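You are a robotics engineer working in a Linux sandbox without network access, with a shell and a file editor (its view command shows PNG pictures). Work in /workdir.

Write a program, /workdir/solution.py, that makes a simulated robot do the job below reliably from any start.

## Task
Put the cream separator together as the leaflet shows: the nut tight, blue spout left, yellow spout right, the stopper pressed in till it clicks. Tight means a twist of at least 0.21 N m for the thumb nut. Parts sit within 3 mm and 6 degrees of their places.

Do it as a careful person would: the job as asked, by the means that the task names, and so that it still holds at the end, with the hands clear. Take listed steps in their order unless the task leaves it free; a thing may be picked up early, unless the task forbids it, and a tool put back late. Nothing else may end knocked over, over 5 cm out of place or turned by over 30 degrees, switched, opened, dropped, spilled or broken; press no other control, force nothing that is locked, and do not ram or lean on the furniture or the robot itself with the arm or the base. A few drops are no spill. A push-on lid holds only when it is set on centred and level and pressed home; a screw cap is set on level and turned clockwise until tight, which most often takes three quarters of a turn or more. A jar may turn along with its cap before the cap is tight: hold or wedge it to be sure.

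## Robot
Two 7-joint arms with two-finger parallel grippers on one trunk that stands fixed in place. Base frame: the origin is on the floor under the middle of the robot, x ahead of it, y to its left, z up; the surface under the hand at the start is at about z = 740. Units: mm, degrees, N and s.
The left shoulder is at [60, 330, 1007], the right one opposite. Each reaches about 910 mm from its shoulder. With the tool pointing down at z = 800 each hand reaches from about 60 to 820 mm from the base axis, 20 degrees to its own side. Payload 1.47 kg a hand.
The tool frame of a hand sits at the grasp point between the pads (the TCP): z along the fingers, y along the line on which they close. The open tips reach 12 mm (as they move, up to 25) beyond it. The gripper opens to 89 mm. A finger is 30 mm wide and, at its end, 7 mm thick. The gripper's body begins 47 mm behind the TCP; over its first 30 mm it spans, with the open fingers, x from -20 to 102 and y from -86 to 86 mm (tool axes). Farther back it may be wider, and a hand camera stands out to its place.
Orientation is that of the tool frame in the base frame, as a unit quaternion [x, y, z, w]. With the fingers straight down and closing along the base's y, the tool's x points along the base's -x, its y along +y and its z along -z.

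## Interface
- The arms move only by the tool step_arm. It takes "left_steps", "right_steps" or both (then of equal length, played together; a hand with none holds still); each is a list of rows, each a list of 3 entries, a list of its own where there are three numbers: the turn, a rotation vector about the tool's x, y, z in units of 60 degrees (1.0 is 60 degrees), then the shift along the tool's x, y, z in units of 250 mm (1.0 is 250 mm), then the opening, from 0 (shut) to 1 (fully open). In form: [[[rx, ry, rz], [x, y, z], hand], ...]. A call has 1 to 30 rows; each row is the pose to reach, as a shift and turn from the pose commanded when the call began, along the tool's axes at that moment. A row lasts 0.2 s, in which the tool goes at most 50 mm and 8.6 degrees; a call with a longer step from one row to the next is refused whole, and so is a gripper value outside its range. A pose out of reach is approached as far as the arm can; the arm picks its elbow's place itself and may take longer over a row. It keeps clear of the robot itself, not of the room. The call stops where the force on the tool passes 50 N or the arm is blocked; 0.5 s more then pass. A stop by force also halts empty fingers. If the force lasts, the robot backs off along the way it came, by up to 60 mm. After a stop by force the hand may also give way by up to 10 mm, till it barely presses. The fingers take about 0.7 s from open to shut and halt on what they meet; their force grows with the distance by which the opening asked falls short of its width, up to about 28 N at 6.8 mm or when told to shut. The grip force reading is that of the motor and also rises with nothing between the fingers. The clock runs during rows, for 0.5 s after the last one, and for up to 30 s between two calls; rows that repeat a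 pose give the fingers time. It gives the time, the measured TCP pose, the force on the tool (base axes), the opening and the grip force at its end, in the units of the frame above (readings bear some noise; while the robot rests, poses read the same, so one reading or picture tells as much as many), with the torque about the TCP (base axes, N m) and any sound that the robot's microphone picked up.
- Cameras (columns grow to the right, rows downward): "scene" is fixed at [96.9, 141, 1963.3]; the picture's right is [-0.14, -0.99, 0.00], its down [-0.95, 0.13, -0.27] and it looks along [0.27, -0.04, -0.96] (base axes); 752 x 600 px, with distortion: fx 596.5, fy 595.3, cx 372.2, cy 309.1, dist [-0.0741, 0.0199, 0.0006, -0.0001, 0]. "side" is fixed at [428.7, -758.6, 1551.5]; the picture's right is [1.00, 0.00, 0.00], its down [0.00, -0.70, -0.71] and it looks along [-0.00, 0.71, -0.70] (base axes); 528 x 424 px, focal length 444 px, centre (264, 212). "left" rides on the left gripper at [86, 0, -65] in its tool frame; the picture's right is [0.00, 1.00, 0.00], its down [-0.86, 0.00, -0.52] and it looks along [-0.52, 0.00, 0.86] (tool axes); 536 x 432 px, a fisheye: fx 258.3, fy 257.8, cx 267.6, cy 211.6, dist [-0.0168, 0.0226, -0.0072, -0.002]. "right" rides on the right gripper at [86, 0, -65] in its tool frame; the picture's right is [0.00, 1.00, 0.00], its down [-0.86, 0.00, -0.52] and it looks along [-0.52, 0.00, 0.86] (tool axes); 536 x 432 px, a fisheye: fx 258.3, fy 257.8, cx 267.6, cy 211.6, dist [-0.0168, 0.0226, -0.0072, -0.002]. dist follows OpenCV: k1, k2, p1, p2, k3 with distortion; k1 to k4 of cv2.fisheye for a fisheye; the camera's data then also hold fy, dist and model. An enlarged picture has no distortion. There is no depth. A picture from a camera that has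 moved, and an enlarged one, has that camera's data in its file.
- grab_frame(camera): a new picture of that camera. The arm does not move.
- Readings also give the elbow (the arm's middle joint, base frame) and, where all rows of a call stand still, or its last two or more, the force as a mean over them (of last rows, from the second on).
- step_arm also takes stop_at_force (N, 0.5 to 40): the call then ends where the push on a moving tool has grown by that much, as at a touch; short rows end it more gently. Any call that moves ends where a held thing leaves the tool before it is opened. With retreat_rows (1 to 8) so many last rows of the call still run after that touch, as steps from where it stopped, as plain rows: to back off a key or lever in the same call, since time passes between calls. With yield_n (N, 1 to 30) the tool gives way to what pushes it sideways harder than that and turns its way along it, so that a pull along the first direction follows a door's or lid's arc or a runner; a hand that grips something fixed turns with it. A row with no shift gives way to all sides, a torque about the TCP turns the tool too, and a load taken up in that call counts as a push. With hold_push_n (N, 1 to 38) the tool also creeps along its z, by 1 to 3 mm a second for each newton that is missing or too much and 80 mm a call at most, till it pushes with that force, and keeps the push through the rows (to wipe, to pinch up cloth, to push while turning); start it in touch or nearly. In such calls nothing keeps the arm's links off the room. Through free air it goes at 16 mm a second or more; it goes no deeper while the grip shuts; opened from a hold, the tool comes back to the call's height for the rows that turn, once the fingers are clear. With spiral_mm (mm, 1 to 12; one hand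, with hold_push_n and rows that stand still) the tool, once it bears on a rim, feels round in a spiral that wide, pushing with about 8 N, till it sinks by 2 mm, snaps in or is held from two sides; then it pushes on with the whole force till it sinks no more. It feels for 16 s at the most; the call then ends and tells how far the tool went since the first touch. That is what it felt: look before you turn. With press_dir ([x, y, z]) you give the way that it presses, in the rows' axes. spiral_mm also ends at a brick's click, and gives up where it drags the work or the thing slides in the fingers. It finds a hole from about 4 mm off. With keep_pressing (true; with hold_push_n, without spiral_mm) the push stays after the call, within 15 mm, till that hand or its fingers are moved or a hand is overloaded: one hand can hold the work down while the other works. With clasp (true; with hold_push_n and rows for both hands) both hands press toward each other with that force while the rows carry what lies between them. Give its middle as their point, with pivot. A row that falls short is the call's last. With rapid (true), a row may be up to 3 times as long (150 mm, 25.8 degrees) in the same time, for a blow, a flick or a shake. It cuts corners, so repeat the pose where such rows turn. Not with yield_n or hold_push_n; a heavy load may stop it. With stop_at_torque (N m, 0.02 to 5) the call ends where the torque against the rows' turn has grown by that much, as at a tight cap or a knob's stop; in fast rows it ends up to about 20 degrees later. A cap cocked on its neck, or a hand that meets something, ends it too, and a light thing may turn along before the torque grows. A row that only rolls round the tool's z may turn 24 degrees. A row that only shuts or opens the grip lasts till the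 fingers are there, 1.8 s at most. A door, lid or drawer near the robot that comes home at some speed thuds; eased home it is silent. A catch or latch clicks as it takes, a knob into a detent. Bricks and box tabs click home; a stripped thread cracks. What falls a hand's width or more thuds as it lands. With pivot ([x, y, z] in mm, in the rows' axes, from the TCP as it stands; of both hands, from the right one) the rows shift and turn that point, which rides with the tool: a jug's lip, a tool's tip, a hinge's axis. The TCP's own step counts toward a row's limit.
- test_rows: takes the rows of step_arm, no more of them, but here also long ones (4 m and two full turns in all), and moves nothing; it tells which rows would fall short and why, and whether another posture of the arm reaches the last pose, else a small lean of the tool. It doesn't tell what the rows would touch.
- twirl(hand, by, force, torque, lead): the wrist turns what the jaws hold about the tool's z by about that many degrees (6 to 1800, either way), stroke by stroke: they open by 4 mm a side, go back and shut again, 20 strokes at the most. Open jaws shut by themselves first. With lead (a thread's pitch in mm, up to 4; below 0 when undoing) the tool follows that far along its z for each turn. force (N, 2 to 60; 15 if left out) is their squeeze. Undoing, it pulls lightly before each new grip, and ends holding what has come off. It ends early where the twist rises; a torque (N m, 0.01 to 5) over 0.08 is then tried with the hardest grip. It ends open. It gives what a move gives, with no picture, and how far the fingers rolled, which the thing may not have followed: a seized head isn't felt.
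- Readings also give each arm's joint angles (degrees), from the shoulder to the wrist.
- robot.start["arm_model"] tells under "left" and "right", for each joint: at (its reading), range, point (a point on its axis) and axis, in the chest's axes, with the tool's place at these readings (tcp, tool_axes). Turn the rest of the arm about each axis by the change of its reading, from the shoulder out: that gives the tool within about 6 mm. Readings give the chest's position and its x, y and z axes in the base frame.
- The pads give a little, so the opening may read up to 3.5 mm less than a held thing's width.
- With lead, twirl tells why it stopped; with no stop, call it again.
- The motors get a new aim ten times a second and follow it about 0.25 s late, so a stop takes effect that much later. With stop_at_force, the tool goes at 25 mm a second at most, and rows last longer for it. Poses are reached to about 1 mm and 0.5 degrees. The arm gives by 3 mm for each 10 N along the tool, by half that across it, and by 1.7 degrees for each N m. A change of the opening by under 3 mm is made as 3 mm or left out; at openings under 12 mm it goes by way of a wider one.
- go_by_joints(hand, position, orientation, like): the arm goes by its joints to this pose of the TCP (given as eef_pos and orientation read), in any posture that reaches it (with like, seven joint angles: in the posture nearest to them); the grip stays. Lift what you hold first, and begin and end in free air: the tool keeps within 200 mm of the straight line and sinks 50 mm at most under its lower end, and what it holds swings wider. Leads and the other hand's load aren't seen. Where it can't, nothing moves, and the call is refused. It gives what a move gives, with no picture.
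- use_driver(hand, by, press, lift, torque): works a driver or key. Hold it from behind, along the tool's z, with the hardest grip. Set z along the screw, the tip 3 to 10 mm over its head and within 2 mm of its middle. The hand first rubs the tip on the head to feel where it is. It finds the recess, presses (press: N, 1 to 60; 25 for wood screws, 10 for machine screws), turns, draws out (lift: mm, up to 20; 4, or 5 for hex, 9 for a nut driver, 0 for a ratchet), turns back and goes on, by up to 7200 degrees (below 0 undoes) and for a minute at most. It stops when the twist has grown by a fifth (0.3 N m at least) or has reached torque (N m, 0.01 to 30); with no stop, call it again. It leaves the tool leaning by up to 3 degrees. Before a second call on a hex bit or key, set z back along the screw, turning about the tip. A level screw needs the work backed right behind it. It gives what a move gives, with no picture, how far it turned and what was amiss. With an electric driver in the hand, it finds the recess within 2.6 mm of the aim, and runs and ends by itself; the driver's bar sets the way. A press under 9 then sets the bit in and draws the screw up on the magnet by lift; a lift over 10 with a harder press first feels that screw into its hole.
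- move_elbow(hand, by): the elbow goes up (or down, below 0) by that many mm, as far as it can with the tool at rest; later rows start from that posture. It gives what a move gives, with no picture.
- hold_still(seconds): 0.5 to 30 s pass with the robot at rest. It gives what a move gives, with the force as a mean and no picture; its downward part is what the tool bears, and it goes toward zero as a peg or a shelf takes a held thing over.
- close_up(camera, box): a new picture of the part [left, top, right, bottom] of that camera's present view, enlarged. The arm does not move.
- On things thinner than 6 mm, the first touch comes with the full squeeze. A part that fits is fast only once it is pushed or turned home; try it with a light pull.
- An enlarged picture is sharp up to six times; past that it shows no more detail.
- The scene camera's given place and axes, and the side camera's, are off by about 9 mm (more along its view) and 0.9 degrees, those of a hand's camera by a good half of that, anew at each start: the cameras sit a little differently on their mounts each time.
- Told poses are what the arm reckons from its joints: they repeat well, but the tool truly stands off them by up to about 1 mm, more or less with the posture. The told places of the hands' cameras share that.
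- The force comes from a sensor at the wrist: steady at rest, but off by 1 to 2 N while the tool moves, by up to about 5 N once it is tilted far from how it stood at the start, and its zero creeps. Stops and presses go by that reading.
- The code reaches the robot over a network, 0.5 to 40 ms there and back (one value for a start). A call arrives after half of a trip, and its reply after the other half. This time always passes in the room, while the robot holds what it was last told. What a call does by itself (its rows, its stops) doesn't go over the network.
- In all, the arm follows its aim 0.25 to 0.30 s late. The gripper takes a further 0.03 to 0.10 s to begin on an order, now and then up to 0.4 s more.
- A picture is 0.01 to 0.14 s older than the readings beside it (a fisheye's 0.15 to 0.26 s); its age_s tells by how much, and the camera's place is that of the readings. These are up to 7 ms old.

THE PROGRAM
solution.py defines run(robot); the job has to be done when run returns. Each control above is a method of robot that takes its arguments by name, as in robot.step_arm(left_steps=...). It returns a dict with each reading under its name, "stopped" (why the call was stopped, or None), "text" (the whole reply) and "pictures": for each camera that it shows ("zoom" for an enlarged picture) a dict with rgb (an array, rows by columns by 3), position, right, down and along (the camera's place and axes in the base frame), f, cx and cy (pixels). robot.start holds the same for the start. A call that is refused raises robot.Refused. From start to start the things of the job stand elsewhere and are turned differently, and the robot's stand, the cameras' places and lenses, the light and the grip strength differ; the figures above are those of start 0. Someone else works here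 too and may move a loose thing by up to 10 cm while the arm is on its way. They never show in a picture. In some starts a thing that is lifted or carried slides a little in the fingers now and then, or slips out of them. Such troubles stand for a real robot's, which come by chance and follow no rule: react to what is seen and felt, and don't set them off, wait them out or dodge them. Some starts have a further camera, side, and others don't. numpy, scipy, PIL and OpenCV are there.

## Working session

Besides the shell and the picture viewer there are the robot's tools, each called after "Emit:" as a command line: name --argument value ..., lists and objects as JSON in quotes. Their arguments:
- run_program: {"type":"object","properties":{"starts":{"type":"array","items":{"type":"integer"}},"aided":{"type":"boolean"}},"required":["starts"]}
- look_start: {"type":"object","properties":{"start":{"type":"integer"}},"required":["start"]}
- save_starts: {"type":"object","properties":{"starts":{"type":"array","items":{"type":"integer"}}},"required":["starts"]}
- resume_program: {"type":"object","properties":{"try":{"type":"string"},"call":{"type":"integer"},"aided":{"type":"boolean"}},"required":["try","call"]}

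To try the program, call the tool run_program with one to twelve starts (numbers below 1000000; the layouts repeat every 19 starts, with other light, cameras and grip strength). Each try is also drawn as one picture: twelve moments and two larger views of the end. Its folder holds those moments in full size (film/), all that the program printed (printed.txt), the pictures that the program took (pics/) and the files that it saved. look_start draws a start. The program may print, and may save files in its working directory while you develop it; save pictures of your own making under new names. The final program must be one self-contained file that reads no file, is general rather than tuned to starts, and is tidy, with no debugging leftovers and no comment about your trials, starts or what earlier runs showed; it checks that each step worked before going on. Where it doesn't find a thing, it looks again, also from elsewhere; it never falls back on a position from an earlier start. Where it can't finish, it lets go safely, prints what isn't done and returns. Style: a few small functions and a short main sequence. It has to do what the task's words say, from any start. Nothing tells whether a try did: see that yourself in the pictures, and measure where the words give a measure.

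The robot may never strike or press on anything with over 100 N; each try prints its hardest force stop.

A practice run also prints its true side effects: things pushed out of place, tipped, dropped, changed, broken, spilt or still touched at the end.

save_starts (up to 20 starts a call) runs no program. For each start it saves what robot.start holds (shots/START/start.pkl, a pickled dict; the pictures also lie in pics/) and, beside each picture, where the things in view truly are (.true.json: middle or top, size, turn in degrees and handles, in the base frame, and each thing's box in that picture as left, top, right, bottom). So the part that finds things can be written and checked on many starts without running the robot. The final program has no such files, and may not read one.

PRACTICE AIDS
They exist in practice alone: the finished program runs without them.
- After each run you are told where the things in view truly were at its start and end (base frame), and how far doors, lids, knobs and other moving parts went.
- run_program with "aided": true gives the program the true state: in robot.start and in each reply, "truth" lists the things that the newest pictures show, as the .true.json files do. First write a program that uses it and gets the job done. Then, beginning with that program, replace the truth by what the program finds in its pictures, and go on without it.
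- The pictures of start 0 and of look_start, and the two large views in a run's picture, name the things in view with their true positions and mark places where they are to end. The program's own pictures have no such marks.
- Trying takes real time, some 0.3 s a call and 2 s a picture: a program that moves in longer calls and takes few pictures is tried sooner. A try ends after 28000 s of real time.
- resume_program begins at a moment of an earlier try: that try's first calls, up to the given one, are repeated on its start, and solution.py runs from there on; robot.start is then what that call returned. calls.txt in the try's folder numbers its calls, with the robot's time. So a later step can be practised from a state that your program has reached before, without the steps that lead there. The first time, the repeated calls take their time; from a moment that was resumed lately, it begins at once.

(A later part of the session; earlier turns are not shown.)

```bash
cd /workdir && cat src/70_plan.py src/80_job.py | head -c 29000
```

```text
# ---------------------------------------------------------- choosing grips

@dataclass
class Grip:
    """How a part is held."""
    width: float  # of the part between the fingers
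    height: float  # of the finger tips over the part's underside
    rise: float  # how much higher the tips of a tilted hand stay, times the sine of the tilt
    wall: float = 0.0  # the radius of the wall that is pinched, or 0 to grip across the axis
    tilts: tuple = (0, 8, -8, 15, -15, 22, -22, 33)
    play: float = 14.0  # how much wider than the part the fingers open

    def hand(self, yaw, tilt, side=1):
        """The hand's pose in the part's frame; a tilted hand moves on to keep its pads on it."""
        angle, most = np.radians(tilt), 15 if self.wall else 8
        lift = self.rise * abs(np.sin(angle))
        ahead = np.clip(lift / np.tan(angle), -most, most) if lift > 0 else 11 * np.tan(angle)
        return (turn(z=yaw) @ shift(ahead, side * self.wall, self.height + lift) @ downward(0, tilt)
                @ shift(z=-finger_length(self.width)))


GRIPS = {FOOT: Grip(48.6, 12, 13), RING: Grip(4.5, 1.8, 15, 26.5, (35,)), CONE: Grip(21, 11.5, 13),
         HOOD: Grip(58, 14, 0), NUT: Grip(30, 3, 13), FLOAT: Grip(14, 13.7, 14),
         BLUE: Grip(9, 38, -12, 51, play=9), YELLOW: Grip(9, 31, 0, 50),
         CHAMBER: Grip(9, 25, 0, 50), TANK: Grip(4.5, 58, 0, 69), STOPPER: Grip(22, 65, 0)}
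SHAFT, KNOB = [(33, 7), (38, 7), (43, 7)], [(72, 22), (79, 22)]  # from the stopper's tip, width
TURNS = [(-30, 60), (60, -30), (-12, 60), (42, -30), (60, -60)]  # the hand's tilts before and after
SHIFTS = [(0, 0), (22, 22), (45, 45)]
HEADROOM = 30.0  # how far over the separator a part is carried


def crowding(obstacles, width, play=Grip.play, load=np.empty((0, 3))):
    """A function that gives a cost for how near hand and load come to anything at a pose."""
    half, tip = (width + play) / 2, finger_length(width)
    finger = np.vstack([box((-15, half, tip - 17), (15, half + 7, tip), 4),
                        box((-15, width / 2, -15), (15, half + 11, tip - 17), 6),
                        box((-18, width / 2, -47), (18, half + 22, -15), 10)])
    body = np.vstack([box((-22, -70, -80), (22, 70, -47), 12),
                      box((22, -20, -90), (104, 20, -47), 12),
                      *[circle(50, z, 20)[:, :3] for z in range(-320, -79, 16)]])
    points = np.vstack([load, finger, finger * (1, -1, 1), body])
    margin = np.r_[np.zeros(len(points) - len(body)), np.full(len(body), 8)]

    def cost(pose):
        hand = moved(pose, points)
        gap = (obstacles.query(hand, distance_upper_bound=30)[0] - margin).min()
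        gap = min(gap, hand[margin > 0, 2].min() - TABLE - 8)
        return np.interp(gap, (1, 3.5, 6, 10, 20), (100, 30, 8, 2, 0))

    return cost


def outboard(pose):
    """A cost for how far camera or wrist stand out toward a wall at the table's end."""
    farthest = np.abs(moved(pose, [(55, 0, -70), (0, 0, -305)])[:, 1]).max() + 50
    return max(0, farthest - max(abs(pose[1, 3]) + 75, 480)) / 4


def awkwardness(arm, obstacles, low, high):
    """A cost for the arm's going down from one pose to another among these obstacles."""
    gap = obstacles.query(arm.forearm(low), distance_upper_bound=110)[0].min()
    return (max(arm.strain(low), arm.strain(high)) + np.interp(gap, (60, 75, 110), (100, 15, 0))
            + max(arm.trespass(low[:3, 3]), arm.trespass(arm.wrist(low))) + outboard(low))


def choose_grip(bench, thing, seat):
    """An arm, its pose in the part's frame, and how the part is turned on its seat."""
    grip, obstacles, options = GRIPS[thing.shape], bench.obstacles(thing), []
    crowded = crowding(obstacles, grip.width, grip.play)
    yaws = np.arange(0, 360, 15)
    lifts = [raised(pose, bench.top + HEADROOM) for pose in (thing.pose, seat)]
    for tilt, side in product(grip.tilts, (1, -1) if grip.wall else (1,)):
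        hands = [grip.hand(yaw, tilt, side) for yaw in yaws]
        cramped = [np.array([crowded(pose @ hand) for hand in hands])
                   for pose in (thing.pose, shift(z=15) @ seat)]
        for arm in bench.arms:
            take, put = (np.array([awkwardness(arm, obstacles, low @ hand, high @ hand)
                                   for hand in hands])
                         for low, high in zip((thing.pose, seat), lifts))
            take += cramped[0] + 0.4 * abs(tilt) + 2 * (arm is not bench.nearest(thing.pose, seat))
            put += (cramped[1] - cramped[1].min()) / 4
            for k, hand in enumerate(hands):
                m = k if thing.shape in (BLUE, YELLOW) else put.argmin()
                options.append((take[k] + put[m], arm, hand, turn(z=yaws[m] - yaws[k])))
    return bench.first_reachable(options, lambda hand, spin: [
        pose @ hand for pose in (lifts[0], thing.pose, lifts[0], lifts[1] @ spin, seat @ spin)])


def laden_crowding(obstacles, arm):
    return crowding(obstacles, arm.width, 0, moved(np.linalg.inv(arm.grasp), arm.load.shape.skin))


def choose_lift(bench, arm):
    """Poses that lift the load and, where there is room, take it in from the table's edge."""
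    thing, obstacles = arm.load, bench.obstacles(arm.load)
    crowded, rise = laden_crowding(obstacles, arm), bench.top + HEADROOM - thing.pose[2, 3]

    def way(inward, straight):
        return [shift(np.interp(z, (straight, rise), (0, inward)), 0, z) @ arm.pose
                for z in np.linspace(0, rise, 2 + int(rise / 20))[1:]]

    def cost(poses):
        below = thing.middle + (apart(poses[-1], arm.pose), 0, 0)
        return (10 * sum(map(crowded, poses)) + arm.strain(poses[-1]) + bench.brink(below)
                + 20 * (obstacles.query(below)[0] < thing.shape.radius + 5) + below[0] / 50)

    return min((way(*choice) for choice in product(range(0, 161, 20), (30, 70))), key=cost)


def choose_height(bench, arm, goal):
    """The least height at which the hand has room to take its load across to a goal."""
    obstacles = bench.obstacles(arm.load)
    crowded = laden_crowding(obstacles, arm)
    for height in np.arange(TABLE + 100, bench.clear, 35):
        if all(crowded(pose) < 1 and obstacles.query(arm.forearm(pose))[0].min() > 90
               for pose in arm.path(arm.lifted(arm.pose, height), arm.lifted(goal, height), 20)):
            return height
    return bench.clear + 50


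def choose_meeting(bench, giver, offer, hand):
    """An open spot over which both arms can hold the stopper, the other one with this pose."""
    crowded = crowding(bench.obstacles(giver.load), 36)
    holds = [(giver, offer @ giver.grasp), (giver.partner, offer @ hand)]
    spots = [shift(*spot) for spot in bench.open_spots(giver, giver.load)]
    return min(spots, key=lambda spot: max(8, *[
        cost(spot @ hold @ shift(z=-back))
        for arm, hold in holds for cost in (arm.strain, crowded) for back in (0, 70)]))


def pinch(point, yaw, tilt, width):
    """The pose with the finger tips at a point, or as near as the table lets them come."""
    sine, cosine = np.sin(np.radians(tilt)), np.cos(np.radians(tilt))
    for_tips, for_camera = 1.5 + 15 * abs(sine) + 6 * cosine, 16 - 104 * sine - 63 * cosine
    return (raised(shift(*point), TABLE + max(for_tips, for_camera)) @ downward(yaw, tilt)
            @ shift(z=6 - finger_length(width)))


def unfinished(shape, tilt):
    """A cost for letting a part go at a tilt: it should drop upright, or else stay on its side."""
    topples = heading((shape.height, 2.5 * shape.radius))
    upright = np.interp(tilt / topples, (-0.45, 0, 0.3, 0.9, 1), (35, 20, 26, 30, 100))
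    return min(upright, 40 + 1.3 * abs(tilt - 90)) if min(shape.rests) < 100 else upright


def choose_turn(bench, thing, turns):
    """An arm, and its poses for taking a tipped part and for leaving it on open table."""
    shape, obstacles, options = thing.shape, bench.obstacles(thing), []
    width, (radii, heights) = 2 * shape.radius, shape.section.T
    waist = moved(thing.pose, (0, 0, heights[radii > shape.radius - 0.5].mean()))
    crowded, around = crowding(obstacles, width), np.arange(0, 360, 30)

    def cost(hand):
        return (crowded(hand) + awkwardness(arm, obstacles, hand, raised(hand, bench.clear))
                + max(0, hand[2, 3] - TABLE - 45) / 4)

    def spot_cost(place):
        return (cost(pinch(*place, after, width)) + bench.brink(place[0]) / 3
                + cost(pinch(*place, -30, width)) / 4)  # leaves room for a further turn

    for arm, (before, after) in product(bench.arms, turns):
        spots = bench.open_spots(arm, thing, (190, 260, 330, 400))[:8]
        put, angle = pinch(*min(product(spots, around), key=spot_cost), after, width), after - before
        further = max(before, 0) / 4 + bool(angle) * unfinished(shape, lean(thing.pose) - abs(angle))
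        for askew in [180 * (angle < 0)] if angle and lean(thing.pose) < 165 else around:
            take = pinch(waist, heading(thing.pose[:3, 2]) + askew, before, width)
            unsure = 15 * abs(take[:3, 1] @ thing.pose[:3, 2])
            options.append((cost(take) + cost(put) + further + unsure, arm, take, put))
    return bench.first_reachable(options, lambda take, put: [
        raised(hand, height) for hand in (take, put) for height in (bench.clear, 0, bench.clear)])


def lying_grips(bench, stopper, obstacles, holds):
    """The (cost, arm, pose, width) of each way to take the lying stopper."""
    to_tip = heading(-stopper.pose[:3, 2])
    for arm, (along, width), about, tilt in product(bench.arms, holds, (0, 180),
                                                    GRIPS[STOPPER].tilts):
        x, y, z = moved(stopper.pose, (0, 0, along))
        z = max(z - 6, TABLE + 2 + 15 * abs(np.sin(np.radians(tilt))))
        hand = shift(x, y, z) @ downward(to_tip + about, tilt) @ shift(z=-finger_length(width))
        over_knob = max(0, (-tilt if about else tilt) - 10)  # where the other hand will come
        cost = (crowding(obstacles, width)(hand) + abs(tilt) / 4 + (along - 33) / 5 + 2 * over_knob
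                + awkwardness(arm, obstacles, hand, raised(hand, TABLE + 100)))
        yield cost, arm, hand, width


def choose_lying_grip(bench, stopper, holds):
    """An arm, its pose in the frame of the lying stopper, and the width that it grips."""
    options = lying_grips(bench, stopper, bench.obstacles(stopper), holds)
    arm, hand, width = bench.first_reachable(options,
                                             lambda hand, _: [raised(hand, TABLE + 100), hand])
    dbg('plan', arm, hand)  # DEV
    return arm, np.linalg.inv(stopper.pose) @ hand, width


# ----------------------------------------------------------------- the job

@dataclass
class Part:
    name: str
    shape: Shape
    seat: float  # the height of its underside over the table, once it is in place
    yaw: float = 0.0
    short: float = 0.0  # how far over its seat the hand leaves it

    def place(self, base):
        return base @ shift(z=self.seat) @ turn(z=self.yaw)


TANK_STOPPER = Part("tank stopper", STOPPER, 187)
SPOUTS = Part("blue spout", BLUE, 50.3, yaw=90), Part("yellow spout", YELLOW, 95, yaw=-90)
AIMED_AT, ALLOWED = (2.5, 2.5, 3, 3.5), (3, 3, 6, 6)  # off centre, too high, leaning, turned


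def pick(bench, thing, arm, hand, width, less=4.0):
    """Takes a last look at a thing from just above, and grips it."""
    arm.opening = width + GRIPS[thing.shape].play
    above = shift(z=45) @ thing.pose if thing.lying else thing.pose @ shift(z=45)
    arm.travel(raised(above @ hand, TABLE + 100), bench.clear)
    seen = refind(thing, [arm.portrait(thing.shape, thing.pose)], 8)
    dbg('hover', seen, thing.pose)  # DEV
    if seen.evidence < FAINT:
        raise Trouble("it is no longer where it was")
    thing.pose = seen.pose
    if arm.feel(thing.pose @ hand, 4) > 2.5:
        raise Trouble("the fingers met something on their way down")
    arm.seize(thing, width, less)
    outline = cKDTree(thing.skin[:, :2])
    if apart(thing.pose, bench.base) > 80 and any(
            outline.query(built.skin[:, :2])[0].min() < 8 for built in bench.built):
        outward = np.sign(thing.middle[1] - bench.base[1, 3])  # from under a spout's tube
        arm.move(shift(0, 35 * outward, 22) @ arm.pose, 15)
        dbg('drawn out')  # DEV


def look_in_hand(arm):
    """Finds out how the hand holds its load, which may have slid or sagged."""
    shape, pose, tips = arm.load.shape, arm.load.pose, arm.pose @ shift(z=18)
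    sag, looks = 9 if GRIPS[shape].wall else 3, HELD_STOPPER if shape is STOPPER else shape
    picture = arm.portrait(shape, pose)
    seen = Thing(shape, *refit(looks, [picture], pose, (3, 3, 0.7, 0, 0, 0),
                               (9, 3, 8, sag, 18, 0), tips))
    find_tube(seen, [picture])
    dbg('held', seen, pose, tips, w=arm.width)  # DEV
    if seen.evidence < FAINT:
        raise Trouble("it is not seen in the fingers")
    arm.grasp = np.linalg.inv(seen.pose) @ arm.pose


def lower(bench, arm, part, place):
    """Brings the held part level over its place and lets it down until it bears."""
    above = raised(place, bench.top + HEADROOM)
    arm.travel(above @ arm.grasp, (above @ arm.grasp)[2, 3])
    for _ in range(3):
        for _ in range(3):
            look_in_hand(arm)
            steady = np.abs(between(arm.pose, above @ arm.grasp)).max() < 3
            arm.move(shift(z=(8 - HEADROOM) * steady) @ above @ arm.grasp, 15)
            if steady:
                break
        goal = raised(shift(z=part.short - 1) @ place @ arm.grasp, TABLE + BASE.height - 44)
        arm.heard_snap = arm.partner.heard_snap = False
        left = arm.feel(goal, 5)
        dbg('lower', arm.pose[:3, 3] - goal[:3, 3])  # DEV
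        if part.shape is NUT or (left > 3.5 and part.shape is not RING):
            arm.push(8, 3, spiral_mm=3)
            left = arm.feel(goal, 7)
            dbg('spiral', arm.pose[:3, 3] - goal[:3, 3])  # DEV
        if left < 3.5 + 2 * (part.shape is RING):
            return
        arm.move(above @ arm.grasp, 15)
    raise Trouble("it does not go down onto its seat")


def let_go(bench, arm):
    arm.jaws(min(89, max(13, arm.width + 9)))
    arm.rise(bench.clear)


def bring(bench, arm, goal):
    dbg('bring', arm.side, goal[:3, 3], choose_height(bench, arm, goal))  # DEV
    bench.use(arm).travel(goal, choose_height(bench, arm, goal))


def hand_over(bench, giver, seat):
    """Passes the stopper to the other hand, which takes its knob from behind."""
    taker, stopper = giver.partner, giver.load
    azimuth, above = heading(seat[:3, 3] - taker.shoulder), raised(seat, bench.top + HEADROOM)
    tilt = min((0, 15), key=lambda t: taker.strain(above @ GRIPS[STOPPER].hand(azimuth, t)) + t / 3)
    giver.grasp = turn(z=180 - heading(giver.grasp[:3, 2])) @ giver.grasp
    side = 180 * (giver.grasp[2, 0] > 0)  # keeps the two cameras apart
    offer = shift(z=260) @ turn(z=90 * giver.sign) @ turn(y=-45) @ shift(z=-34)
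    hand = GRIPS[STOPPER].hand(side, tilt)
    spot = choose_meeting(bench, giver, offer, hand)
    bring(bench, giver, spot @ offer @ giver.grasp)
    knob = shift(*(taker.base - giver.base)[:3, 3]) @ spot @ offer @ hand
    taker.opening = 50
    taker.travel(knob @ shift(z=-45), bench.clear + 50)
    try:
        if taker.feel(knob, 5) > 4:
            raise Trouble("the other hand met something on its way to the knob")
        taker.seize(stopper, GRIPS[STOPPER].width)
        taker.grasp = turn(z=azimuth - side) @ taker.grasp
        taker.taken_at = spot @ taker.grasp
        giver.jaws(35)
    finally:
        free = giver if taker.load else taker
        free.opening = 35
        free.move(free.pose @ shift(z=-70), 15)
        free.rise(bench.clear + 50)
    return bench.use(taker)


def inspect(bench, part, thing):
    """Whether a thing on the separator sits in its place; looks from more sides where in doubt."""
    arm, shape, pictures = bench.use(bench.active), part.shape, []
    place = part.place(arm.base)
    limits = np.multiply(AIMED_AT if bench.setbacks < 3 else ALLOWED, 4 if shape is RING else 1)
    height, arm.opening = max(bench.clear, place[2, 3] + shape.height + 65), 89
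    for twist in (0, 80, -80):
        arm.travel(arm.lifted(arm.above(place[:3, 3], twist), height), height)
        pictures.append(arm.portrait(shape, place))
        thing.pose, thing.score = refit(shape, pictures, place, (3, 3, 0.5, 0, 0, 0),
                                        (8, 8, 10, 14, 14, 0))
        tube_seen = find_tube(thing, pictures)
        dbg('inspect', thing, place)  # DEV
        _, _, high, _, _, turned = between(place, thing.pose)
        thing.score *= high > -6  # what lies so much lower is the cone beneath
        misses = apart(thing.pose, place), high, lean(thing.pose), abs(turned)
        if thing.evidence > FAINT and tube_seen and all(misses < limits):
            return True
    return False


def carry(bench, part, thing):
    """Takes a thing from where it is to its seat."""
    if thing.lying:
        pick(bench, thing, *choose_lying_grip(bench, thing, SHAFT))
        arm, spin = hand_over(bench, bench.active, part.place(bench.base)), np.eye(4)
    else:
        arm, hand, spin = choose_grip(bench, thing, part.place(bench.base))
        dbg('plan', arm, thing.pose @ hand, part.place(bench.base) @ spin @ hand)  # DEV
        pick(bench, thing, arm, hand, GRIPS[part.shape].width)
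        if bench.brink(thing.middle): dbg('inward', (choose_lift(bench, arm)[-1] - arm.pose)[:3, 3])  # DEV
        if bench.brink(thing.middle) and arm.play(choose_lift(bench, arm)):
            raise Trouble("it met something on its way up")
    place = part.place(arm.base) @ spin
    if part.shape is STOPPER:  # aims between the tank's hole and the true middle
        place[:2, 3] = (place + bench.built[-1].pose)[:2, 3] / 2
    lower(bench, arm, part, place)
    let_go(bench, arm)


def turn_back(bench, thing):
    """Sets a small part that has tipped over down on open table, nearer to upright if it can."""
    try:
        arm, take, put = choose_turn(bench, thing, TURNS)
    except Trouble:
        arm, take, put = choose_turn(bench, thing, SHIFTS)
    dbg('turn', arm.side, *[x for p in (take, put) for x in (p[:3, 3], round(arm.twist(p)), round(lean(p)))])  # DEV
    width = 2 * thing.shape.radius
    pick(bench, thing, arm, np.linalg.inv(thing.pose) @ take, width, less=width - 12)
    arm.taken_at = raised(thing.shape.resting(put @ np.linalg.inv(arm.grasp)) @ arm.grasp,
                          put[2, 3])
    set_down(bench, arm)


def nudge_back(bench, thing):
    """Pushes the rim of a pan that lies on its side until it settles on its underside."""
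    arm, yaw = bench.use(bench.nearest(thing.pose)), heading(thing.pose[:3, 2])
    rim = (shift(*moved(thing.pose, (0, 0, thing.shape.height))) @ turn(z=yaw)
           @ shift(z=thing.shape.radius + 12))
    hand = min((downward(90), downward(-90)), key=lambda hand: arm.strain(rim @ hand))
    arm.opening = 0
    arm.travel(rim @ shift(20) @ hand, bench.clear)
    arm.feel(rim @ shift(-55) @ hand, 8)
    dbg('nudge', arm.side, between(rim @ hand, arm.pose))  # DEV
    arm.rise(bench.clear)


def stand_up(bench, part):
    """Finds a part, and gets it onto its underside if it has tipped over."""
    for _ in range(5):
        thing = bench.locate(part)
        if not thing.lying:
            return thing
        if GRIPS[part.shape].wall:
            nudge_back(bench, thing)
        else:
            turn_back(bench, thing)
    raise Impasse("it does not stand up")


def put_on(bench, part):
    """Puts a part in its place, from the table or from where it sits askew."""
    thing = next((thing for thing in bench.loose
                  if thing.name == part.name and apart(thing.pose, bench.base) < 30), None)
    if not (thing and inspect(bench, part, thing)):
        if not (thing and thing.evidence > SURE):
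            bench.loose = [other for other in bench.loose if other is not thing]
            thing = (free_stopper if part.shape is STOPPER else stand_up)(bench, part)
        carry(bench, part, thing)
        if not inspect(bench, part, thing):
            raise Trouble("it does not sit in its place")
    bench.loose.remove(thing)
    bench.built.append(thing)


def tighten(bench, part):
    """Screws down the nut that stands on the spindle's thread."""
    arm, nut = bench.use(bench.nearest(bench.base)), bench.built[-1]
    hand = arm.above(np.r_[arm.base[:2, 3], (nut.pose @ GRIPS[NUT].hand(0, 0))[2, 3]])
    arm.opening = GRIPS[NUT].width + GRIPS[NUT].play
    arm.travel(shift(z=20) @ hand, bench.clear)
    arm.feel(hand, 4)
    for _ in range(7):
        stopped = arm.read(arm.robot.twirl(hand=arm.side, by=1800, force=15, torque=0.3, lead=1.5))
        dbg('twirl', arm.pose[:3, 3] - arm.base[:3, 3], stopped)  # DEV
        if stopped:
            break
    let_go(bench, arm)
    if not (inspect(bench, part, nut) and "torque asked" in str(stopped)):
        raise Trouble("it is not tight on the hood")


def free_float(bench, part):
    """Moves the float to open table if it stands where a spout's tube will overhang it."""
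    tubes = cKDTree(moved(bench.base, line((0, -120, 0), (0, 120, 0), 4)[:, :3]))
    if any(thing.shape is FLOAT and tubes.query(thing.middle)[0] < 50 for thing in bench.loose):
        thing = stand_up(bench, part)
        spot = shift(*bench.open_spots(bench.nearest(thing.pose), thing, (260, 330, 400))[0])
        arm, hand, spin = choose_grip(bench, thing, spot)
        pick(bench, thing, arm, hand, GRIPS[FLOAT].width)
        arm.taken_at = spot @ spin @ hand
        set_down(bench, arm)


def free_stopper(bench, part):
    """Finds the stopper; lays it on open table if its shaft is hard to get at with this part on."""
    stopper = bench.locate(TANK_STOPPER)
    obstacles = bench.obstacles(stopper, Thing(part.shape, part.place(bench.base), 0))
    dbg('cost', min(cost for cost, *_ in lying_grips(bench, stopper, obstacles, SHAFT)))  # DEV
    if not stopper.lying or any(cost < 25
                                for cost, *_ in lying_grips(bench, stopper, obstacles, SHAFT)):
        return stopper
    pick(bench, stopper, *choose_lying_grip(bench, stopper, SHAFT + KNOB))
    arm = bench.active
    x, y, _ = bench.open_spots(arm, stopper)[0]
    arm.taken_at = (shift(x, y, arm.pose[2, 3] + TABLE - stopper.skin[:, 2].min())
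                    @ turn(z=-heading(arm.pose[:3, 0])) @ shift(*-arm.pose[:3, 3]) @ arm.pose)
    set_down(bench, arm)
    return bench.locate(TANK_STOPPER)


def press_home(bench, part):
    """Presses the stopper's knob with the shut fingers until it clicks."""
    arm, stopper = bench.use(bench.nearest(bench.base)), bench.built[-1]
    hand = arm.above(np.r_[stopper.pose[:2, 3],
                           TABLE + part.seat + STOPPER.height + finger_length(0)])
    arm.opening = 0
    arm.travel(shift(z=12) @ hand, bench.clear)
    arm.feel(shift(z=-4) @ hand, 5)
    for force in (15, 26, 38):
        if not any(arm.heard_snap for arm in bench.arms):
            arm.push(force, 10)
            dbg('press', force, arm.pose[:3, 3] - hand[:3, 3], arm.heard_snap)  # DEV
    if not any(arm.heard_snap for arm in bench.arms):
        arm.feel(shift(z=-13) @ hand, 40)
        dbg('press more', arm.pose[:3, 3] - hand[:3, 3], arm.heard_snap)  # DEV
    arm.rise(bench.clear)
    if not any(arm.heard_snap for arm in bench.arms):
        raise Trouble("it does not click")
    if not inspect(bench, part, stopper):
        raise Trouble("it does not sit in its place")


def check_spouts(bench, _):
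    """Looks whether both spouts still point true; shuts the fingers on a tube to bring it back."""
    for arm, part in zip(bench.arms, SPOUTS):
        place = part.place(arm.base)
        seen, end = Thing(part.shape, place, 0), moved(place, (TUBE_END, 0, 15))
        if not find_tube(seen, [bench.hover(arm, *end[:2], bench.clear).snap(end, 80)]):
            raise Trouble(f"the tube of the {part.name} is not seen")
        dbg('tube', seen, place)  # DEV
        if abs(between(place, seen.pose)[5]) > AIMED_AT[3]:
            hand = (place @ shift(TUBE_END - 15, 0, 8) @ downward(0, -20)
                    @ shift(z=-finger_length(TUBE_WIDTH)))
            arm.opening = 60
            arm.travel(shift(z=35) @ hand, bench.clear)
            if arm.feel(hand, 4) < 3:
                arm.jaws(0)
            raise Trouble(f"the {part.name} had turned")


def set_down(bench, arm):
    """Puts the hand's load, if any, back on the table, and lifts the hand clear."""
    if arm.load:
        bring(bench, arm, shift(z=25) @ arm.taken_at)
        arm.feel(arm.taken_at, 4)
    let_go(bench, arm)


def persist(bench, action, part):
    """Carries out an action, beginning anew where it goes wrong; tells whether it got done."""
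    dbg('step', part, bench, action.__name__)  # DEV
    bench.setbacks = 0
    while bench.setbacks < 9:
        try:
            action(bench, part)
            return True
        except (Trouble, bench.arms[0].robot.Refused) as trouble:
            print(f"{action.__name__} ({part.name}): {trouble}")
            bench.setbacks += getattr(trouble, "weight", 1)
        for arm in sorted(bench.arms, key=lambda arm: bool(arm.load)):
            with suppress(Trouble, arm.robot.Refused):
                set_down(bench, arm)
            if arm.fell_short and not arm.load and arm.pose[2, 3] > bench.top + 50:
                with suppress(arm.robot.Refused):
                    arm.unwind()
    return False


JOB = [(Bench.survey, Part("base", BASE, 0)),
       (put_on, Part("bowl foot", FOOT, 54, short=8)),
       (put_on, Part("rubber ring", RING, 64, short=13)),
       *[(put_on, Part("steel cone", CONE, seat)) for seat in (75.5, 84.5, 93.5)],
       (put_on, Part("brass cone", CONE, 102.3)),
       (put_on, Part("bowl hood", HOOD, 72.5)),
       (put_on, Part("thumb nut", NUT, 137.5)),
       (tighten, Part("thumb nut", NUT, 128.5)),
       (free_float, Part("milk float", FLOAT, 149)),
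       *[(put_on, part) for part in SPOUTS],
       (put_on, Part("float chamber", CHAMBER, 137)),
       (put_on, Part("milk float", FLOAT, 149, short=1.5)),
       (free_stopper, Part("milk tank", TANK, 173.3)),
       (put_on, Part("milk tank", TANK, 173.3)),
       (put_on, TANK_STOPPER),
       (press_home, Part("tank stopper", STOPPER, 186.5)),
       (check_spouts, Part("separator", BASE, 0))]


def run(robot):
    bench, left = Bench(robot), list(JOB)
    while left and persist(bench, *left[0]):
        left.pop(0)
    for arm in bench.arms:
        with suppress(Trouble, robot.Refused):
            bench.park(arm)
    print("Not done: " + ", ".join(f"{action.__name__} ({part.name})" for action, part in left)
          if left else "The separator is put together.")
```

```bash
cd /workdir && cat src/50_arm.py src/60_bench.py src/hook.py
```

```text
# -------------------------------------------------------------------- arms

def raised(pose, height):
    """The pose, lifted to a height unless it is above that already."""
    return shift(z=max(0.0, height - pose[2, 3])) @ pose


class Arm:
    def __init__(self, robot, side):
        self.robot, self.side = robot, side
        self.sign = 1 if side == "left" else -1
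        self.shoulder = np.array([60.0, 330.0 * self.sign, 1007.0])
        self.home = shift(300, self.shoulder[1], HIGH) @ downward(0)
        self.partner = None  # the other arm
        self.load = None  # the thing in the fingers
        self.grasp = None  # the hand's pose in that thing's frame
        self.taken_at = None  # the hand's pose for putting that thing back
        self.heard_snap = self.fell_short = False
        self.read(robot.hold_still(seconds=0.5))
        self.opening = self.width
        self.lens = robot.grab_frame(camera=side)["pictures"][side]
        self.mount = np.linalg.inv(self.pose) @ camera_pose(self.lens)
        self.mount_error = np.eye(4)
        self.wood = None  # the blueness of the table in this hand's camera
        self.base = None  # the separator's base as this arm measures it

    def read(self, reply):
        self.pose = shift(*reply[self.side + "_eef_pos"])
        self.pose[:3, :3] = Rotation.from_quat(reply[self.side + "_orientation"]).as_matrix()
        self.width = reply[self.side + "_width"]
        self.joints, self.elbow = reply[self.side + "_joint angles"], reply[self.side + "_elbow"]
        self.heard_snap |= "snap" in str(reply.get("heard"))
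        if self.load:
            self.load.pose = self.pose @ np.linalg.inv(self.grasp)
            if "left the tool" in str(reply["stopped"]) or self.width < 1:
                self.load.pose[2, 3], self.load = TABLE, None
                raise Trouble("it slipped out of the fingers")
        return reply["stopped"]

    def bearing(self, pose):
        """The direction in which the arm points at this pose."""
        return heading(moved(pose, (0, 0, -247)) - self.shoulder)

    def twist(self, pose):
        """About how far the last joint is from its middle at this pose."""
        return wrap(heading((turn(*-slant(pose)) @ pose)[:3, 0]) - self.bearing(pose))

    def wrist(self, pose):
        inward = moved(np.linalg.inv(pose), self.shoulder)[:2]
        return moved(pose, (*76 * inward / np.linalg.norm(inward), -247))

    def span(self, pose):
        return np.linalg.norm(self.wrist(pose) - self.shoulder)

    def forearm(self, pose):
        """Points along the forearm, which rises toward the elbow unless the arm is stretched."""
        elbow = (self.wrist(pose) + self.shoulder + (0, 0, max(0, 630 - self.span(pose)))) / 2
        return np.linspace(self.wrist(pose), elbow, 10)

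    def bend(self, pose):
        """How near to straight the wrist comes while the fingers tilt from down to this pose."""
        out, span = self.wrist(pose) - self.shoulder, self.span(pose)
        dip = (np.arccos(min(1, (351 ** 2 - 298 ** 2 + span ** 2) / (702 * span)))
               - np.arcsin(out[2] / span))
        forearm = (turn(z=heading(out)) @ turn(y=np.degrees(dip) + 13))[:3, 0]
        fingers = -Rotation.from_rotvec(np.linspace(0, slant(pose), 7),
                                        degrees=True).as_matrix()[..., 2]
        return np.degrees(np.arccos((fingers @ forearm).max()))

    def strain(self, pose):
        """A cost that grows as the arm is stretched, folded or twisted toward its limits."""
        return (np.interp(self.bend(pose), (12, 28), (15, 0))
                + np.interp(self.span(pose), (130, 190, 260, 600, 635, 650), (60, 8, 0, 0, 4, 100))
                + np.interp(apart(pose, shift(*self.shoulder)), (150, 170, 200), (100, 10, 0))
                + np.interp(abs(self.twist(pose)), (0, 110, 150, 175), (0, 1, 6, 100)))

    def trespass(self, point):
        """A cost for how near a point lies to the side where the other arm waits."""
        return np.interp(self.sign * (point[1] - self.partner.home[1, 3]), (160, 225), (100, 0))

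    def lifted(self, pose, height):
        """The pose at a height, leant toward the shoulder as far as the arm's reach demands."""
        if pose[2, 3] >= height:
            return pose
        across = np.cross(pose[:3, 3] - self.shoulder, (0, 0, 1))
        leant = [shift(*pose[:2, 3], height) @ turn(*angle * across / np.linalg.norm(across))
                 @ shift(*-pose[:3, 3]) @ pose for angle in range(0, 41, 2)]
        return min(leant, key=lambda option: max(635, self.span(option)))

    def path(self, start, goal, stride=40.0, swing=7.5):
        """Poses on a straight line to the goal, turning the way that the wrist allows."""
        wrist = self.sign * self.joints[6] if start is self.pose else 0.0
        yaw = wrist + wrap(self.twist(start) - wrist) + self.bearing(start)
        spin = self.twist(goal) + self.bearing(goal) - yaw
        way, tip = goal[:3, 3] - start[:3, 3], slant(goal) - slant(start)
        count = 1 + int(max(np.linalg.norm(way) / stride,
                            (np.linalg.norm(tip) + abs(spin)) / swing))
        return [shift(*start[:3, 3] + s * way) @ turn(*slant(start) + s * tip)
                @ downward(yaw + s * spin) for s in np.arange(1, count + 1) / count]

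    def rows(self, poses):
        steps = [between(self.pose, pose) for pose in poses]
        for before, step in zip(steps, steps[1:]):
            if np.linalg.norm(step[3:] - before[3:]) > 180:  # goes on past half a turn
                step[3:] *= 1 - 360 / np.linalg.norm(step[3:])
        return {self.side + "_steps": [[(s[3:] / 60).tolist(), (s[:3] / 250).tolist(),
                                        min(1.0, self.opening / 89)] for s in steps]}

    def play(self, poses, **options):
        return self.read(self.robot.step_arm(**self.rows(poses), **options))

    def reaches(self, *stations):
        """Whether the arm can go through all these poses in turn."""
        poses = [pose for start, goal in zip((self.pose, *stations), stations)
                 for pose in self.path(start, goal, 300, 60)]
        try:
            self.fell_short = "fall short" in self.robot.test_rows(**self.rows(poses))["text"]
        except self.robot.Refused:
            return False
        return not self.fell_short

    def move(self, goal, stride=40.0):
        """Goes through free air to a pose."""
        for _ in range(6):
            stopped = self.play(self.path(self.pose, goal, stride)[:22])
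            if np.abs(between(self.pose, goal)).max() < 2:
                return
            if stopped:
                raise Trouble(stopped)
        self.fell_short = True
        raise Trouble(f"the {self.side} arm fell short of a pose")

    def lift_elbow(self):
        """Brings the elbow back up if it has drifted to the side."""
        aside = moved(turn(z=-self.bearing(self.pose)), self.elbow - self.shoulder)[1]
        if abs(aside) > 90 and abs(self.joints[2]) < 90:
            before = self.joints  # DEV
            self.read(self.robot.move_elbow(hand=self.side, by=300))
            dbg('elbow', self.side, round(aside), np.round(before), np.round(self.joints))  # DEV

    def unwind(self):
        """Takes up the arm's easiest posture, far from the joints' limits, a little higher up."""
        pose, self.fell_short = shift(z=50) @ self.pose, False
        easy = [-self.sign * self.bearing(pose), 0, 0, 100, 0, 70, self.sign * self.twist(pose)]
        before = self.joints  # DEV
        self.read(self.robot.go_by_joints(
            hand=self.side, position=pose[:3, 3].tolist(), like=np.array(easy).tolist(),
            orientation=Rotation.from_matrix(pose[:3, :3]).as_quat().tolist()))
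        dbg('unwind', self.side, np.round(before), np.round(self.joints))  # DEV

    def rise(self, height):
        if self.pose[2, 3] < height - 3:
            self.move(self.lifted(self.pose, height), 20)

    def travel(self, goal, height):
        """Goes up to a height, across, and down to the goal."""
        self.rise(height)
        self.move(self.lifted(goal, height))
        if not self.load:
            self.lift_elbow()
        if goal[2, 3] < height:
            self.move(goal, 25)

    def feel(self, goal, force):
        """Goes slowly to a pose until something resists; gives the distance left."""
        self.play(self.path(self.pose, goal, 10), stop_at_force=force)
        return np.linalg.norm(goal[:3, 3] - self.pose[:3, 3])

    def push(self, force, rows, **options):
        """Presses straight down for so many rows."""
        self.play([self.pose] * rows, hold_push_n=force, press_dir=(-self.pose[2, :3]).tolist(),
                  **options)

    def jaws(self, opening):
        self.opening, self.load = opening, None
        self.play([self.pose])

    def seize(self, thing, width, less=4.0):
        """Shuts the fingers on a thing of this width, or of up to so much less."""
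        self.grasp, self.taken_at = np.linalg.inv(thing.pose) @ self.pose, self.pose
        self.jaws(0)
        if not max(1, width - less) < self.width < width + 3:
            raise Trouble(f"the fingers shut to {self.width} mm and not to {width} mm")
        self.load = thing

    def above(self, point, twist=0.0):
        """The pose with the fingers straight down at a point."""
        return shift(*point) @ downward(heading(point - self.shoulder) + twist)

    def over(self, x, y, height, twist=0.0):
        """The pose that puts the camera over a point, with a free view straight down."""
        hand = downward(heading((x, y, 0) - self.shoulder) + twist, 16)
        return shift(*(x, y) - (hand @ self.mount)[:2, 3], height) @ hand

    def snap(self, point, radius):
        """An enlarged picture of the surroundings of a point."""
        self.read(self.robot.hold_still(seconds=0.5))
        ray = moved(np.linalg.inv(self.pose @ self.mount @ self.mount_error), point)
        aside, size = np.hypot(*ray[:2]) + 1e-6, np.array(self.lens["rgb"].shape[1::-1])
        middle = ray[:2] / aside * np.arctan2(aside, ray[2]) * self.lens["f"]
        half = int(np.clip(self.lens["f"] * np.arctan(radius / np.linalg.norm(ray)), 45, 200))
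        u, v = np.clip(middle + (self.lens["cx"], self.lens["cy"]), half, size - 1 - half)
        frame = [int(u) - half, int(v) - half, int(u) + half, int(v) + half]
        return Picture(self.robot.close_up(camera=self.side, box=frame)["pictures"]["zoom"], self)

    def portrait(self, shape, pose):
        """A close picture of a thing that is expected at this pose."""
        half = shape.height / 2
        return self.snap(moved(pose, (0, 0, half)), max(shape.radius, half) + 35)


# --------------------------------------------------------------- the bench

class Bench:
    """Both arms, and what they have seen of the table."""

    def __init__(self, robot):
        self.arms = Arm(robot, "left"), Arm(robot, "right")
        self.arms[1].partner, self.arms[0].partner = self.arms
        self.active = self.base = self.leaflet = None
        self.loose, self.built = [], []
        self.setbacks = 0  # of the present step
        self.centre, self.first_views = None, []  # of the overviews

    @property
    def top(self):
        """The height of the separator as it stands now."""
        standing = set(self.built + self.loose) - {arm.load for arm in self.arms}
        return max([TABLE + BASE.height] + [thing.skin[:, 2].max() for thing in standing])

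    @property
    def clear(self):
        """The height at which an empty hand passes over the separator."""
        return self.top + 65

    def nearest(self, *poses):
        return min(self.arms, key=lambda arm: max(apart(shift(*arm.shoulder), p) for p in poses))

    def park(self, arm):
        if np.abs(between(arm.pose, arm.home)).max() > 10:
            arm.travel(arm.home, self.clear)

    def use(self, arm):
        """Gets the other arm out of this one's way."""
        self.park(arm.partner)
        self.active = arm
        return arm

    def first_reachable(self, options, stations):
        """The cheapest of the (cost, arm, ...) options whose stations the arm can go through."""
        for cost, arm, *choice in sorted(options, key=lambda option: option[0])[:60]:
            if cost < 100 and self.use(arm).reaches(*stations(*choice)):
                return (arm, *choice)
        raise Trouble("no hand can get there")

    def hover(self, arm, x, y, height, twist=0.0):
        """Brings a camera over a point, or as near to that as its arm gets with ease."""
        outward = (np.array([x, y]) - arm.shoulder[:2]) / apart(shift(x, y), shift(*arm.shoulder))
        poses = {d: arm.over(*(x, y) + d * outward, height, twist) for d in range(-300, 261, 20)}
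        options = [(arm.strain(pose) + abs(d) / 20, arm, pose) for d, pose in poses.items()]
        _, pose = self.first_reachable(options, lambda pose: [pose])
        arm.opening = 89
        arm.travel(pose, self.clear)
        return arm

    def view(self, arm, x, y, height, twist=0.0):
        return self.hover(arm, x, y, height, twist).snap((x, y, TABLE),
                                                         0.54 * (height + 87 - TABLE))

    def overview(self, arm):
        """Pictures of this arm's side of the table."""
        return [self.view(arm, *self.centre + (x, y * arm.sign), HIGH, twist * arm.sign)
                for x, y, twist in ((-80, 160, -70), (160, 160, 10), (160, 400, 0), (-80, 400, 70))]

    def find_base(self):
        for arm, x, y in product(self.arms, (480, 620, 340), (30, 250)):
            found = find_resting(BASE, [self.view(arm, x, y * arm.sign, HIGH, -50 * arm.sign)],
                                 5, 30)
            if any(thing.score > 0.4 for thing in found):
                return max(found, key=lambda thing: thing.score).pose
        raise Trouble("the separator's base is nowhere to be seen")

    def survey(self, _):
        """Finds the base, calibrates both cameras on the table's grain and maps the table."""
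        self.base = self.find_base()
        self.centre, self.first_views = self.base[:2, 3], []
        for arm in self.arms:
            arm.home[1, 3] = arm.sign * max(330, arm.sign * self.base[1, 3] + 370)
        for arm in self.arms:
            wide = self.overview(arm)
            close = [self.view(arm, *self.base[:2, 3] + (0, 0.5 * twist), self.clear - 15, twist)
                     for twist in (100 * arm.sign, 0, -100 * arm.sign)]
            calibrate(arm, wide + close)
            arm.base, score = fit(BASE, close, self.base, (20, 20, 0, 0, 0, 3), tries=4000)
            if score < 0.4:
                raise Trouble(f"the {arm.side} camera's views of the base do not agree")
            self.first_views += wide
        self.base = self.arms[0].base
        self.leaflet = find_leaflet(self.first_views, self.base)
        self.note(self.first_views)
        dbg('survey', self)  # DEV

    def on_free_table(self, thing):
        x, y, _ = moved(np.linalg.inv(self.leaflet), thing.middle)
        return (not (x > 0 and abs(y) < 215) and apart(thing.pose, self.base) > 60
                and thing.middle[0] > self.base[0, 3] - 250)

    def enter(self, things, share=0.9):
        """Puts things on the map, in place of whatever was thought to be there."""
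        self.loose = things + [old for old in self.loose
                               if not any(overlap(old, new, share) for new in things)]

    def note(self, pictures, wanted=None):
        """Brings the map up to date with these pictures; gives the wanted things in them."""
        used = [thing.shape for thing in self.built]
        shapes = [shape for shape in NAMES if used.count(shape) < (4 if shape is CONE else 1)]
        seen = list(filter(self.on_free_table, find_things(pictures, shapes)))
        self.enter(seen)
        return [thing for thing in seen if thing.name == wanted]

    def finds(self, part):
        """What looks like a part: where it was last seen, then anywhere, then in any attitude."""
        known, near, wide = [thing for thing in self.loose if thing.name == part.name], [], []
        if known:
            last = max(known, key=lambda thing: thing.evidence)
            self.loose.remove(last)
            arm = self.nearest(last.pose, self.base)
            for dx, dy, twist in ((0, 0, 0), (60, -80, -50), (-60, 80, 50)):
                near.append(self.view(arm, *last.middle[:2] + (dx, dy), self.clear + 15, twist))
                yield from self.note(near[-1:], part.name)
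        for arm in self.arms:
            wide += self.overview(arm)
            yield from self.note(wide[-4:], part.name)
        for picture, earlier in zip(wide, self.first_views):
            picture.keep_changes(earlier)
        tipped = [thing for thing in find_tipped(part.shape, near + wide)
                  if self.on_free_table(thing)
                  and all(thing.evidence > other.evidence
                          for other in self.loose if overlap(thing, other, 0.5))]
        yield from distinct(tipped, FAINT)[:4]

    def confirm(self, thing):
        """Looks at a find from two sides, which shows how it rests and whether it is real."""
        arm, middle = self.nearest(thing.pose, self.base), shift(*thing.middle)
        sides = moved(middle @ turn(z=heading((middle - self.base)[:2, 3])),
                      [(0, -80, 0), (0, 80, 0)])
        before = thing.pose  # DEV
        pictures = [self.hover(arm, x, y, self.clear + 15).portrait(thing.shape, thing.pose)
                    for x, y, _ in sides]
        study(thing, pictures)
        thing.score = max(thing.score, min(refind(thing, [one], 2).score for one in pictures))
        dbg('confirm', thing, before, middle)  # DEV
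        return thing.evidence > SURE and thing.score > 0.33

    def locate(self, part):
        for thing in self.finds(part):
            if self.confirm(thing):
                if part.shape is not CONE:  # there is only one of its kind
                    self.loose = [other for other in self.loose if other.shape is not part.shape]
                thing.name = part.name
                self.enter([thing], 0.55)
                return thing
            self.loose = [other for other in self.loose if other is not thing]
        raise Impasse("it is nowhere to be seen")

    def obstacles(self, but, *further):
        clouds = [thing.skin for thing in [*self.loose, *self.built, *further] if thing is not but]
        tube = [but.skin[np.hypot(*but.shape.skin[:, :2].T) > but.shape.radius + 0.5]]
        return cKDTree(np.vstack(clouds + tube + [moved(self.base, BASE.skin),
                                                  moved(self.leaflet, LEAFLET)]))

    def brink(self, point):
        """A cost for holding a thing near the table's front edge, over which it could fall."""
        return np.interp(point[0] - self.base[0, 3], (-200, -40), (40, 0))

    def open_spots(self, arm, thing, asides=(260,)):
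        """Points of the table beside the separator where this arm has room, the best first."""
        obstacles, (x, y) = self.obstacles(thing), self.base[:2, 3]
        spots = [np.array([ahead, y + side * aside, TABLE]) for ahead in (380, 440, 500, 560)
                 for aside, side in product(asides, (-1, 1)) if ahead > x - 170]
        return sorted(spots, key=lambda spot: arm.strain(arm.above(spot + (0, 0, 250)))
                      + 2 * arm.trespass(spot) + self.brink(spot)
                      - min(120, obstacles.query(spot)[0]))



# ---- dev hook
import pickle as _pk, time as _time, sys as _sys, traceback as _tb, builtins as _b
_LOG=[]; _OUT=[]; _SUM=[]; _S={}
def _f(a,n=1): return '['+' '.join(f'{x:.{n}f}' for x in np.ravel(a))+']'
def print(*a):
    s=' '.join(map(str,a)); _OUT.append('!! '+s+f' (call {SPY.n}, pic {len(_LOG)-1})'); _SUM.append(s[7:45]); _S['slip']='slipped' in s
def _true(th):
    n=NAMES[th.shape].split()[-1] if th.shape is CONE else NAMES[th.shape]
    c=moved(th.pose,(32.2*(th.shape in(BLUE,YELLOW)),0,th.shape.height/2))
    T=[t for t in SPY.truth or [] if n in t['name']]
    if not T: return ''
    t=min(T,key=lambda t:np.linalg.norm(t['centre']-c)); return f" err{_f(c-t['centre'])} lean{lean(th.pose):.0f}/{t['tilt']}"
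def dbg(tag,*a,**k):
    if tag=='step': _S['b']=a[1]; _S['part']=a[0].name; s=f'== {a[2]} {a[0].name} call {SPY.n} t {SPY.last["time_s"]:.0f} cpu {_time.process_time():.0f}'
    elif tag=='survey':
        b=a[0]; _S['b']=b; s='survey '+' '.join(_f(x.base[:2,3])+f'{heading(x.base[:3,0]):.1f}' for x in b.arms)+f' leaf{_f(b.leaflet[:2,3],0)} '+' '.join(f'{t.name[:2]}{t.name[-3:]}{t.evidence:.0f}' for t in b.loose)
    elif tag=='plan': s=f' plan {a[0].side} '+' '.join(f'tw{a[0].twist(p):.0f} tilt{np.degrees(np.arcsin(p[2,0])):.0f} {_f(p[:3,3],0)}' for p in a[1:])
    elif a and isinstance(a[0],Thing):
        piv=a[2] if len(a)>2 else shift(*a[1][:3,3]); d=between(piv,a[0].pose@np.linalg.inv(a[1])@piv)
        s=f' {tag} p{len(_LOG)-1} ev{a[0].evidence:.0f} d{_f(d)}'+_true(a[0])
        _LOG[-1].setdefault('fits',[]).append((NAMES[a[0].shape],a[0].pose,a[1])); _LOG[-1]['tag']=tag+' '+NAMES[a[0].shape]
    else: s=f' {tag} '+' '.join(_f(x) if isinstance(x,np.ndarray) else str(x)[:60] for x in a)
    _OUT.append(s+''.join(f' {x}{y}' for x,y in k.items()))
class _Spy:
    def __init__(s,r): s._r=r; s.start=r.start; s.Refused=r.Refused; s.last=r.start; s.n=0; s.truth=None; s.elbow=0; s.low=2000
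    def __getattr__(s,k):
        f=getattr(s._r,k)
        def g(**kw):
            s.n+=1
            r=f(**kw)
            if 'left_eef_pos' in r: s.last=r; s.elbow=max(s.elbow*(s.n>12),r['left_elbow'][1]); s.low=min(s.low,r['left_elbow'][2],r['right_elbow'][2])
            if k=='step_arm' and 'short' in r['text']: _OUT.append(f'  call {s.n} short: '+r['text'][:200].replace('\n',' '))
            if k=='test_rows' and 'short' in r['text']: _OUT.append('  test: '+r['text'][:150])
            if r.get('heard') or (r['stopped'] and 'as was asked' not in r['stopped'] and k!='twirl'): _OUT.append(f'  call {s.n}: {r.get("heard")} {str(r["stopped"])[:110]}')
            if k=='close_up':
                p=dict(r['pictures']['zoom']); p['rgb']=cv2.imencode('.png',p['rgb'][...,::-1])[1]
                arm=_sys._getframe(1).f_locals['self']; s.truth=r.get('truth')
                if _S.pop('slip',0): _OUT.append('  lies '+' '.join(f"{t['centre']} t{t['tilt']}" for t in s.truth or [] if t['name']==_S['part']))
                _LOG.append(dict(tag=_sys._getframe(2).f_code.co_name,call=s.n,side=kw['camera'],pic=p,truth=r.get('truth'),cal=dict(mount_error=arm.mount_error,wood=arm.wood,base=arm.base),mount=arm.mount,rd={a:b for a,b in s.last.items() if a.startswith(kw['camera'])}))
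            return r
        return g
_run=run
def run(robot):
    global SPY
    SPY=_Spy(robot); t=_time.time()
    try: _run(SPY)
    except Exception: _OUT.append(_tb.format_exc()); _SUM.append('CRASH '+_tb.format_exc()[-300:])
    finally:
        _pk.dump(_LOG,open('log.pkl','wb')); open('dbg.txt','w').write('\n'.join(_OUT)+'\n')
        b=_S.get('b'); _b.print(' | '.join(_SUM),'| base',b and b.base is not None and _f(b.base[:2,3],0),'elbow',round(SPY.elbow),round(SPY.low),'real',round(_time.time()-t))
```

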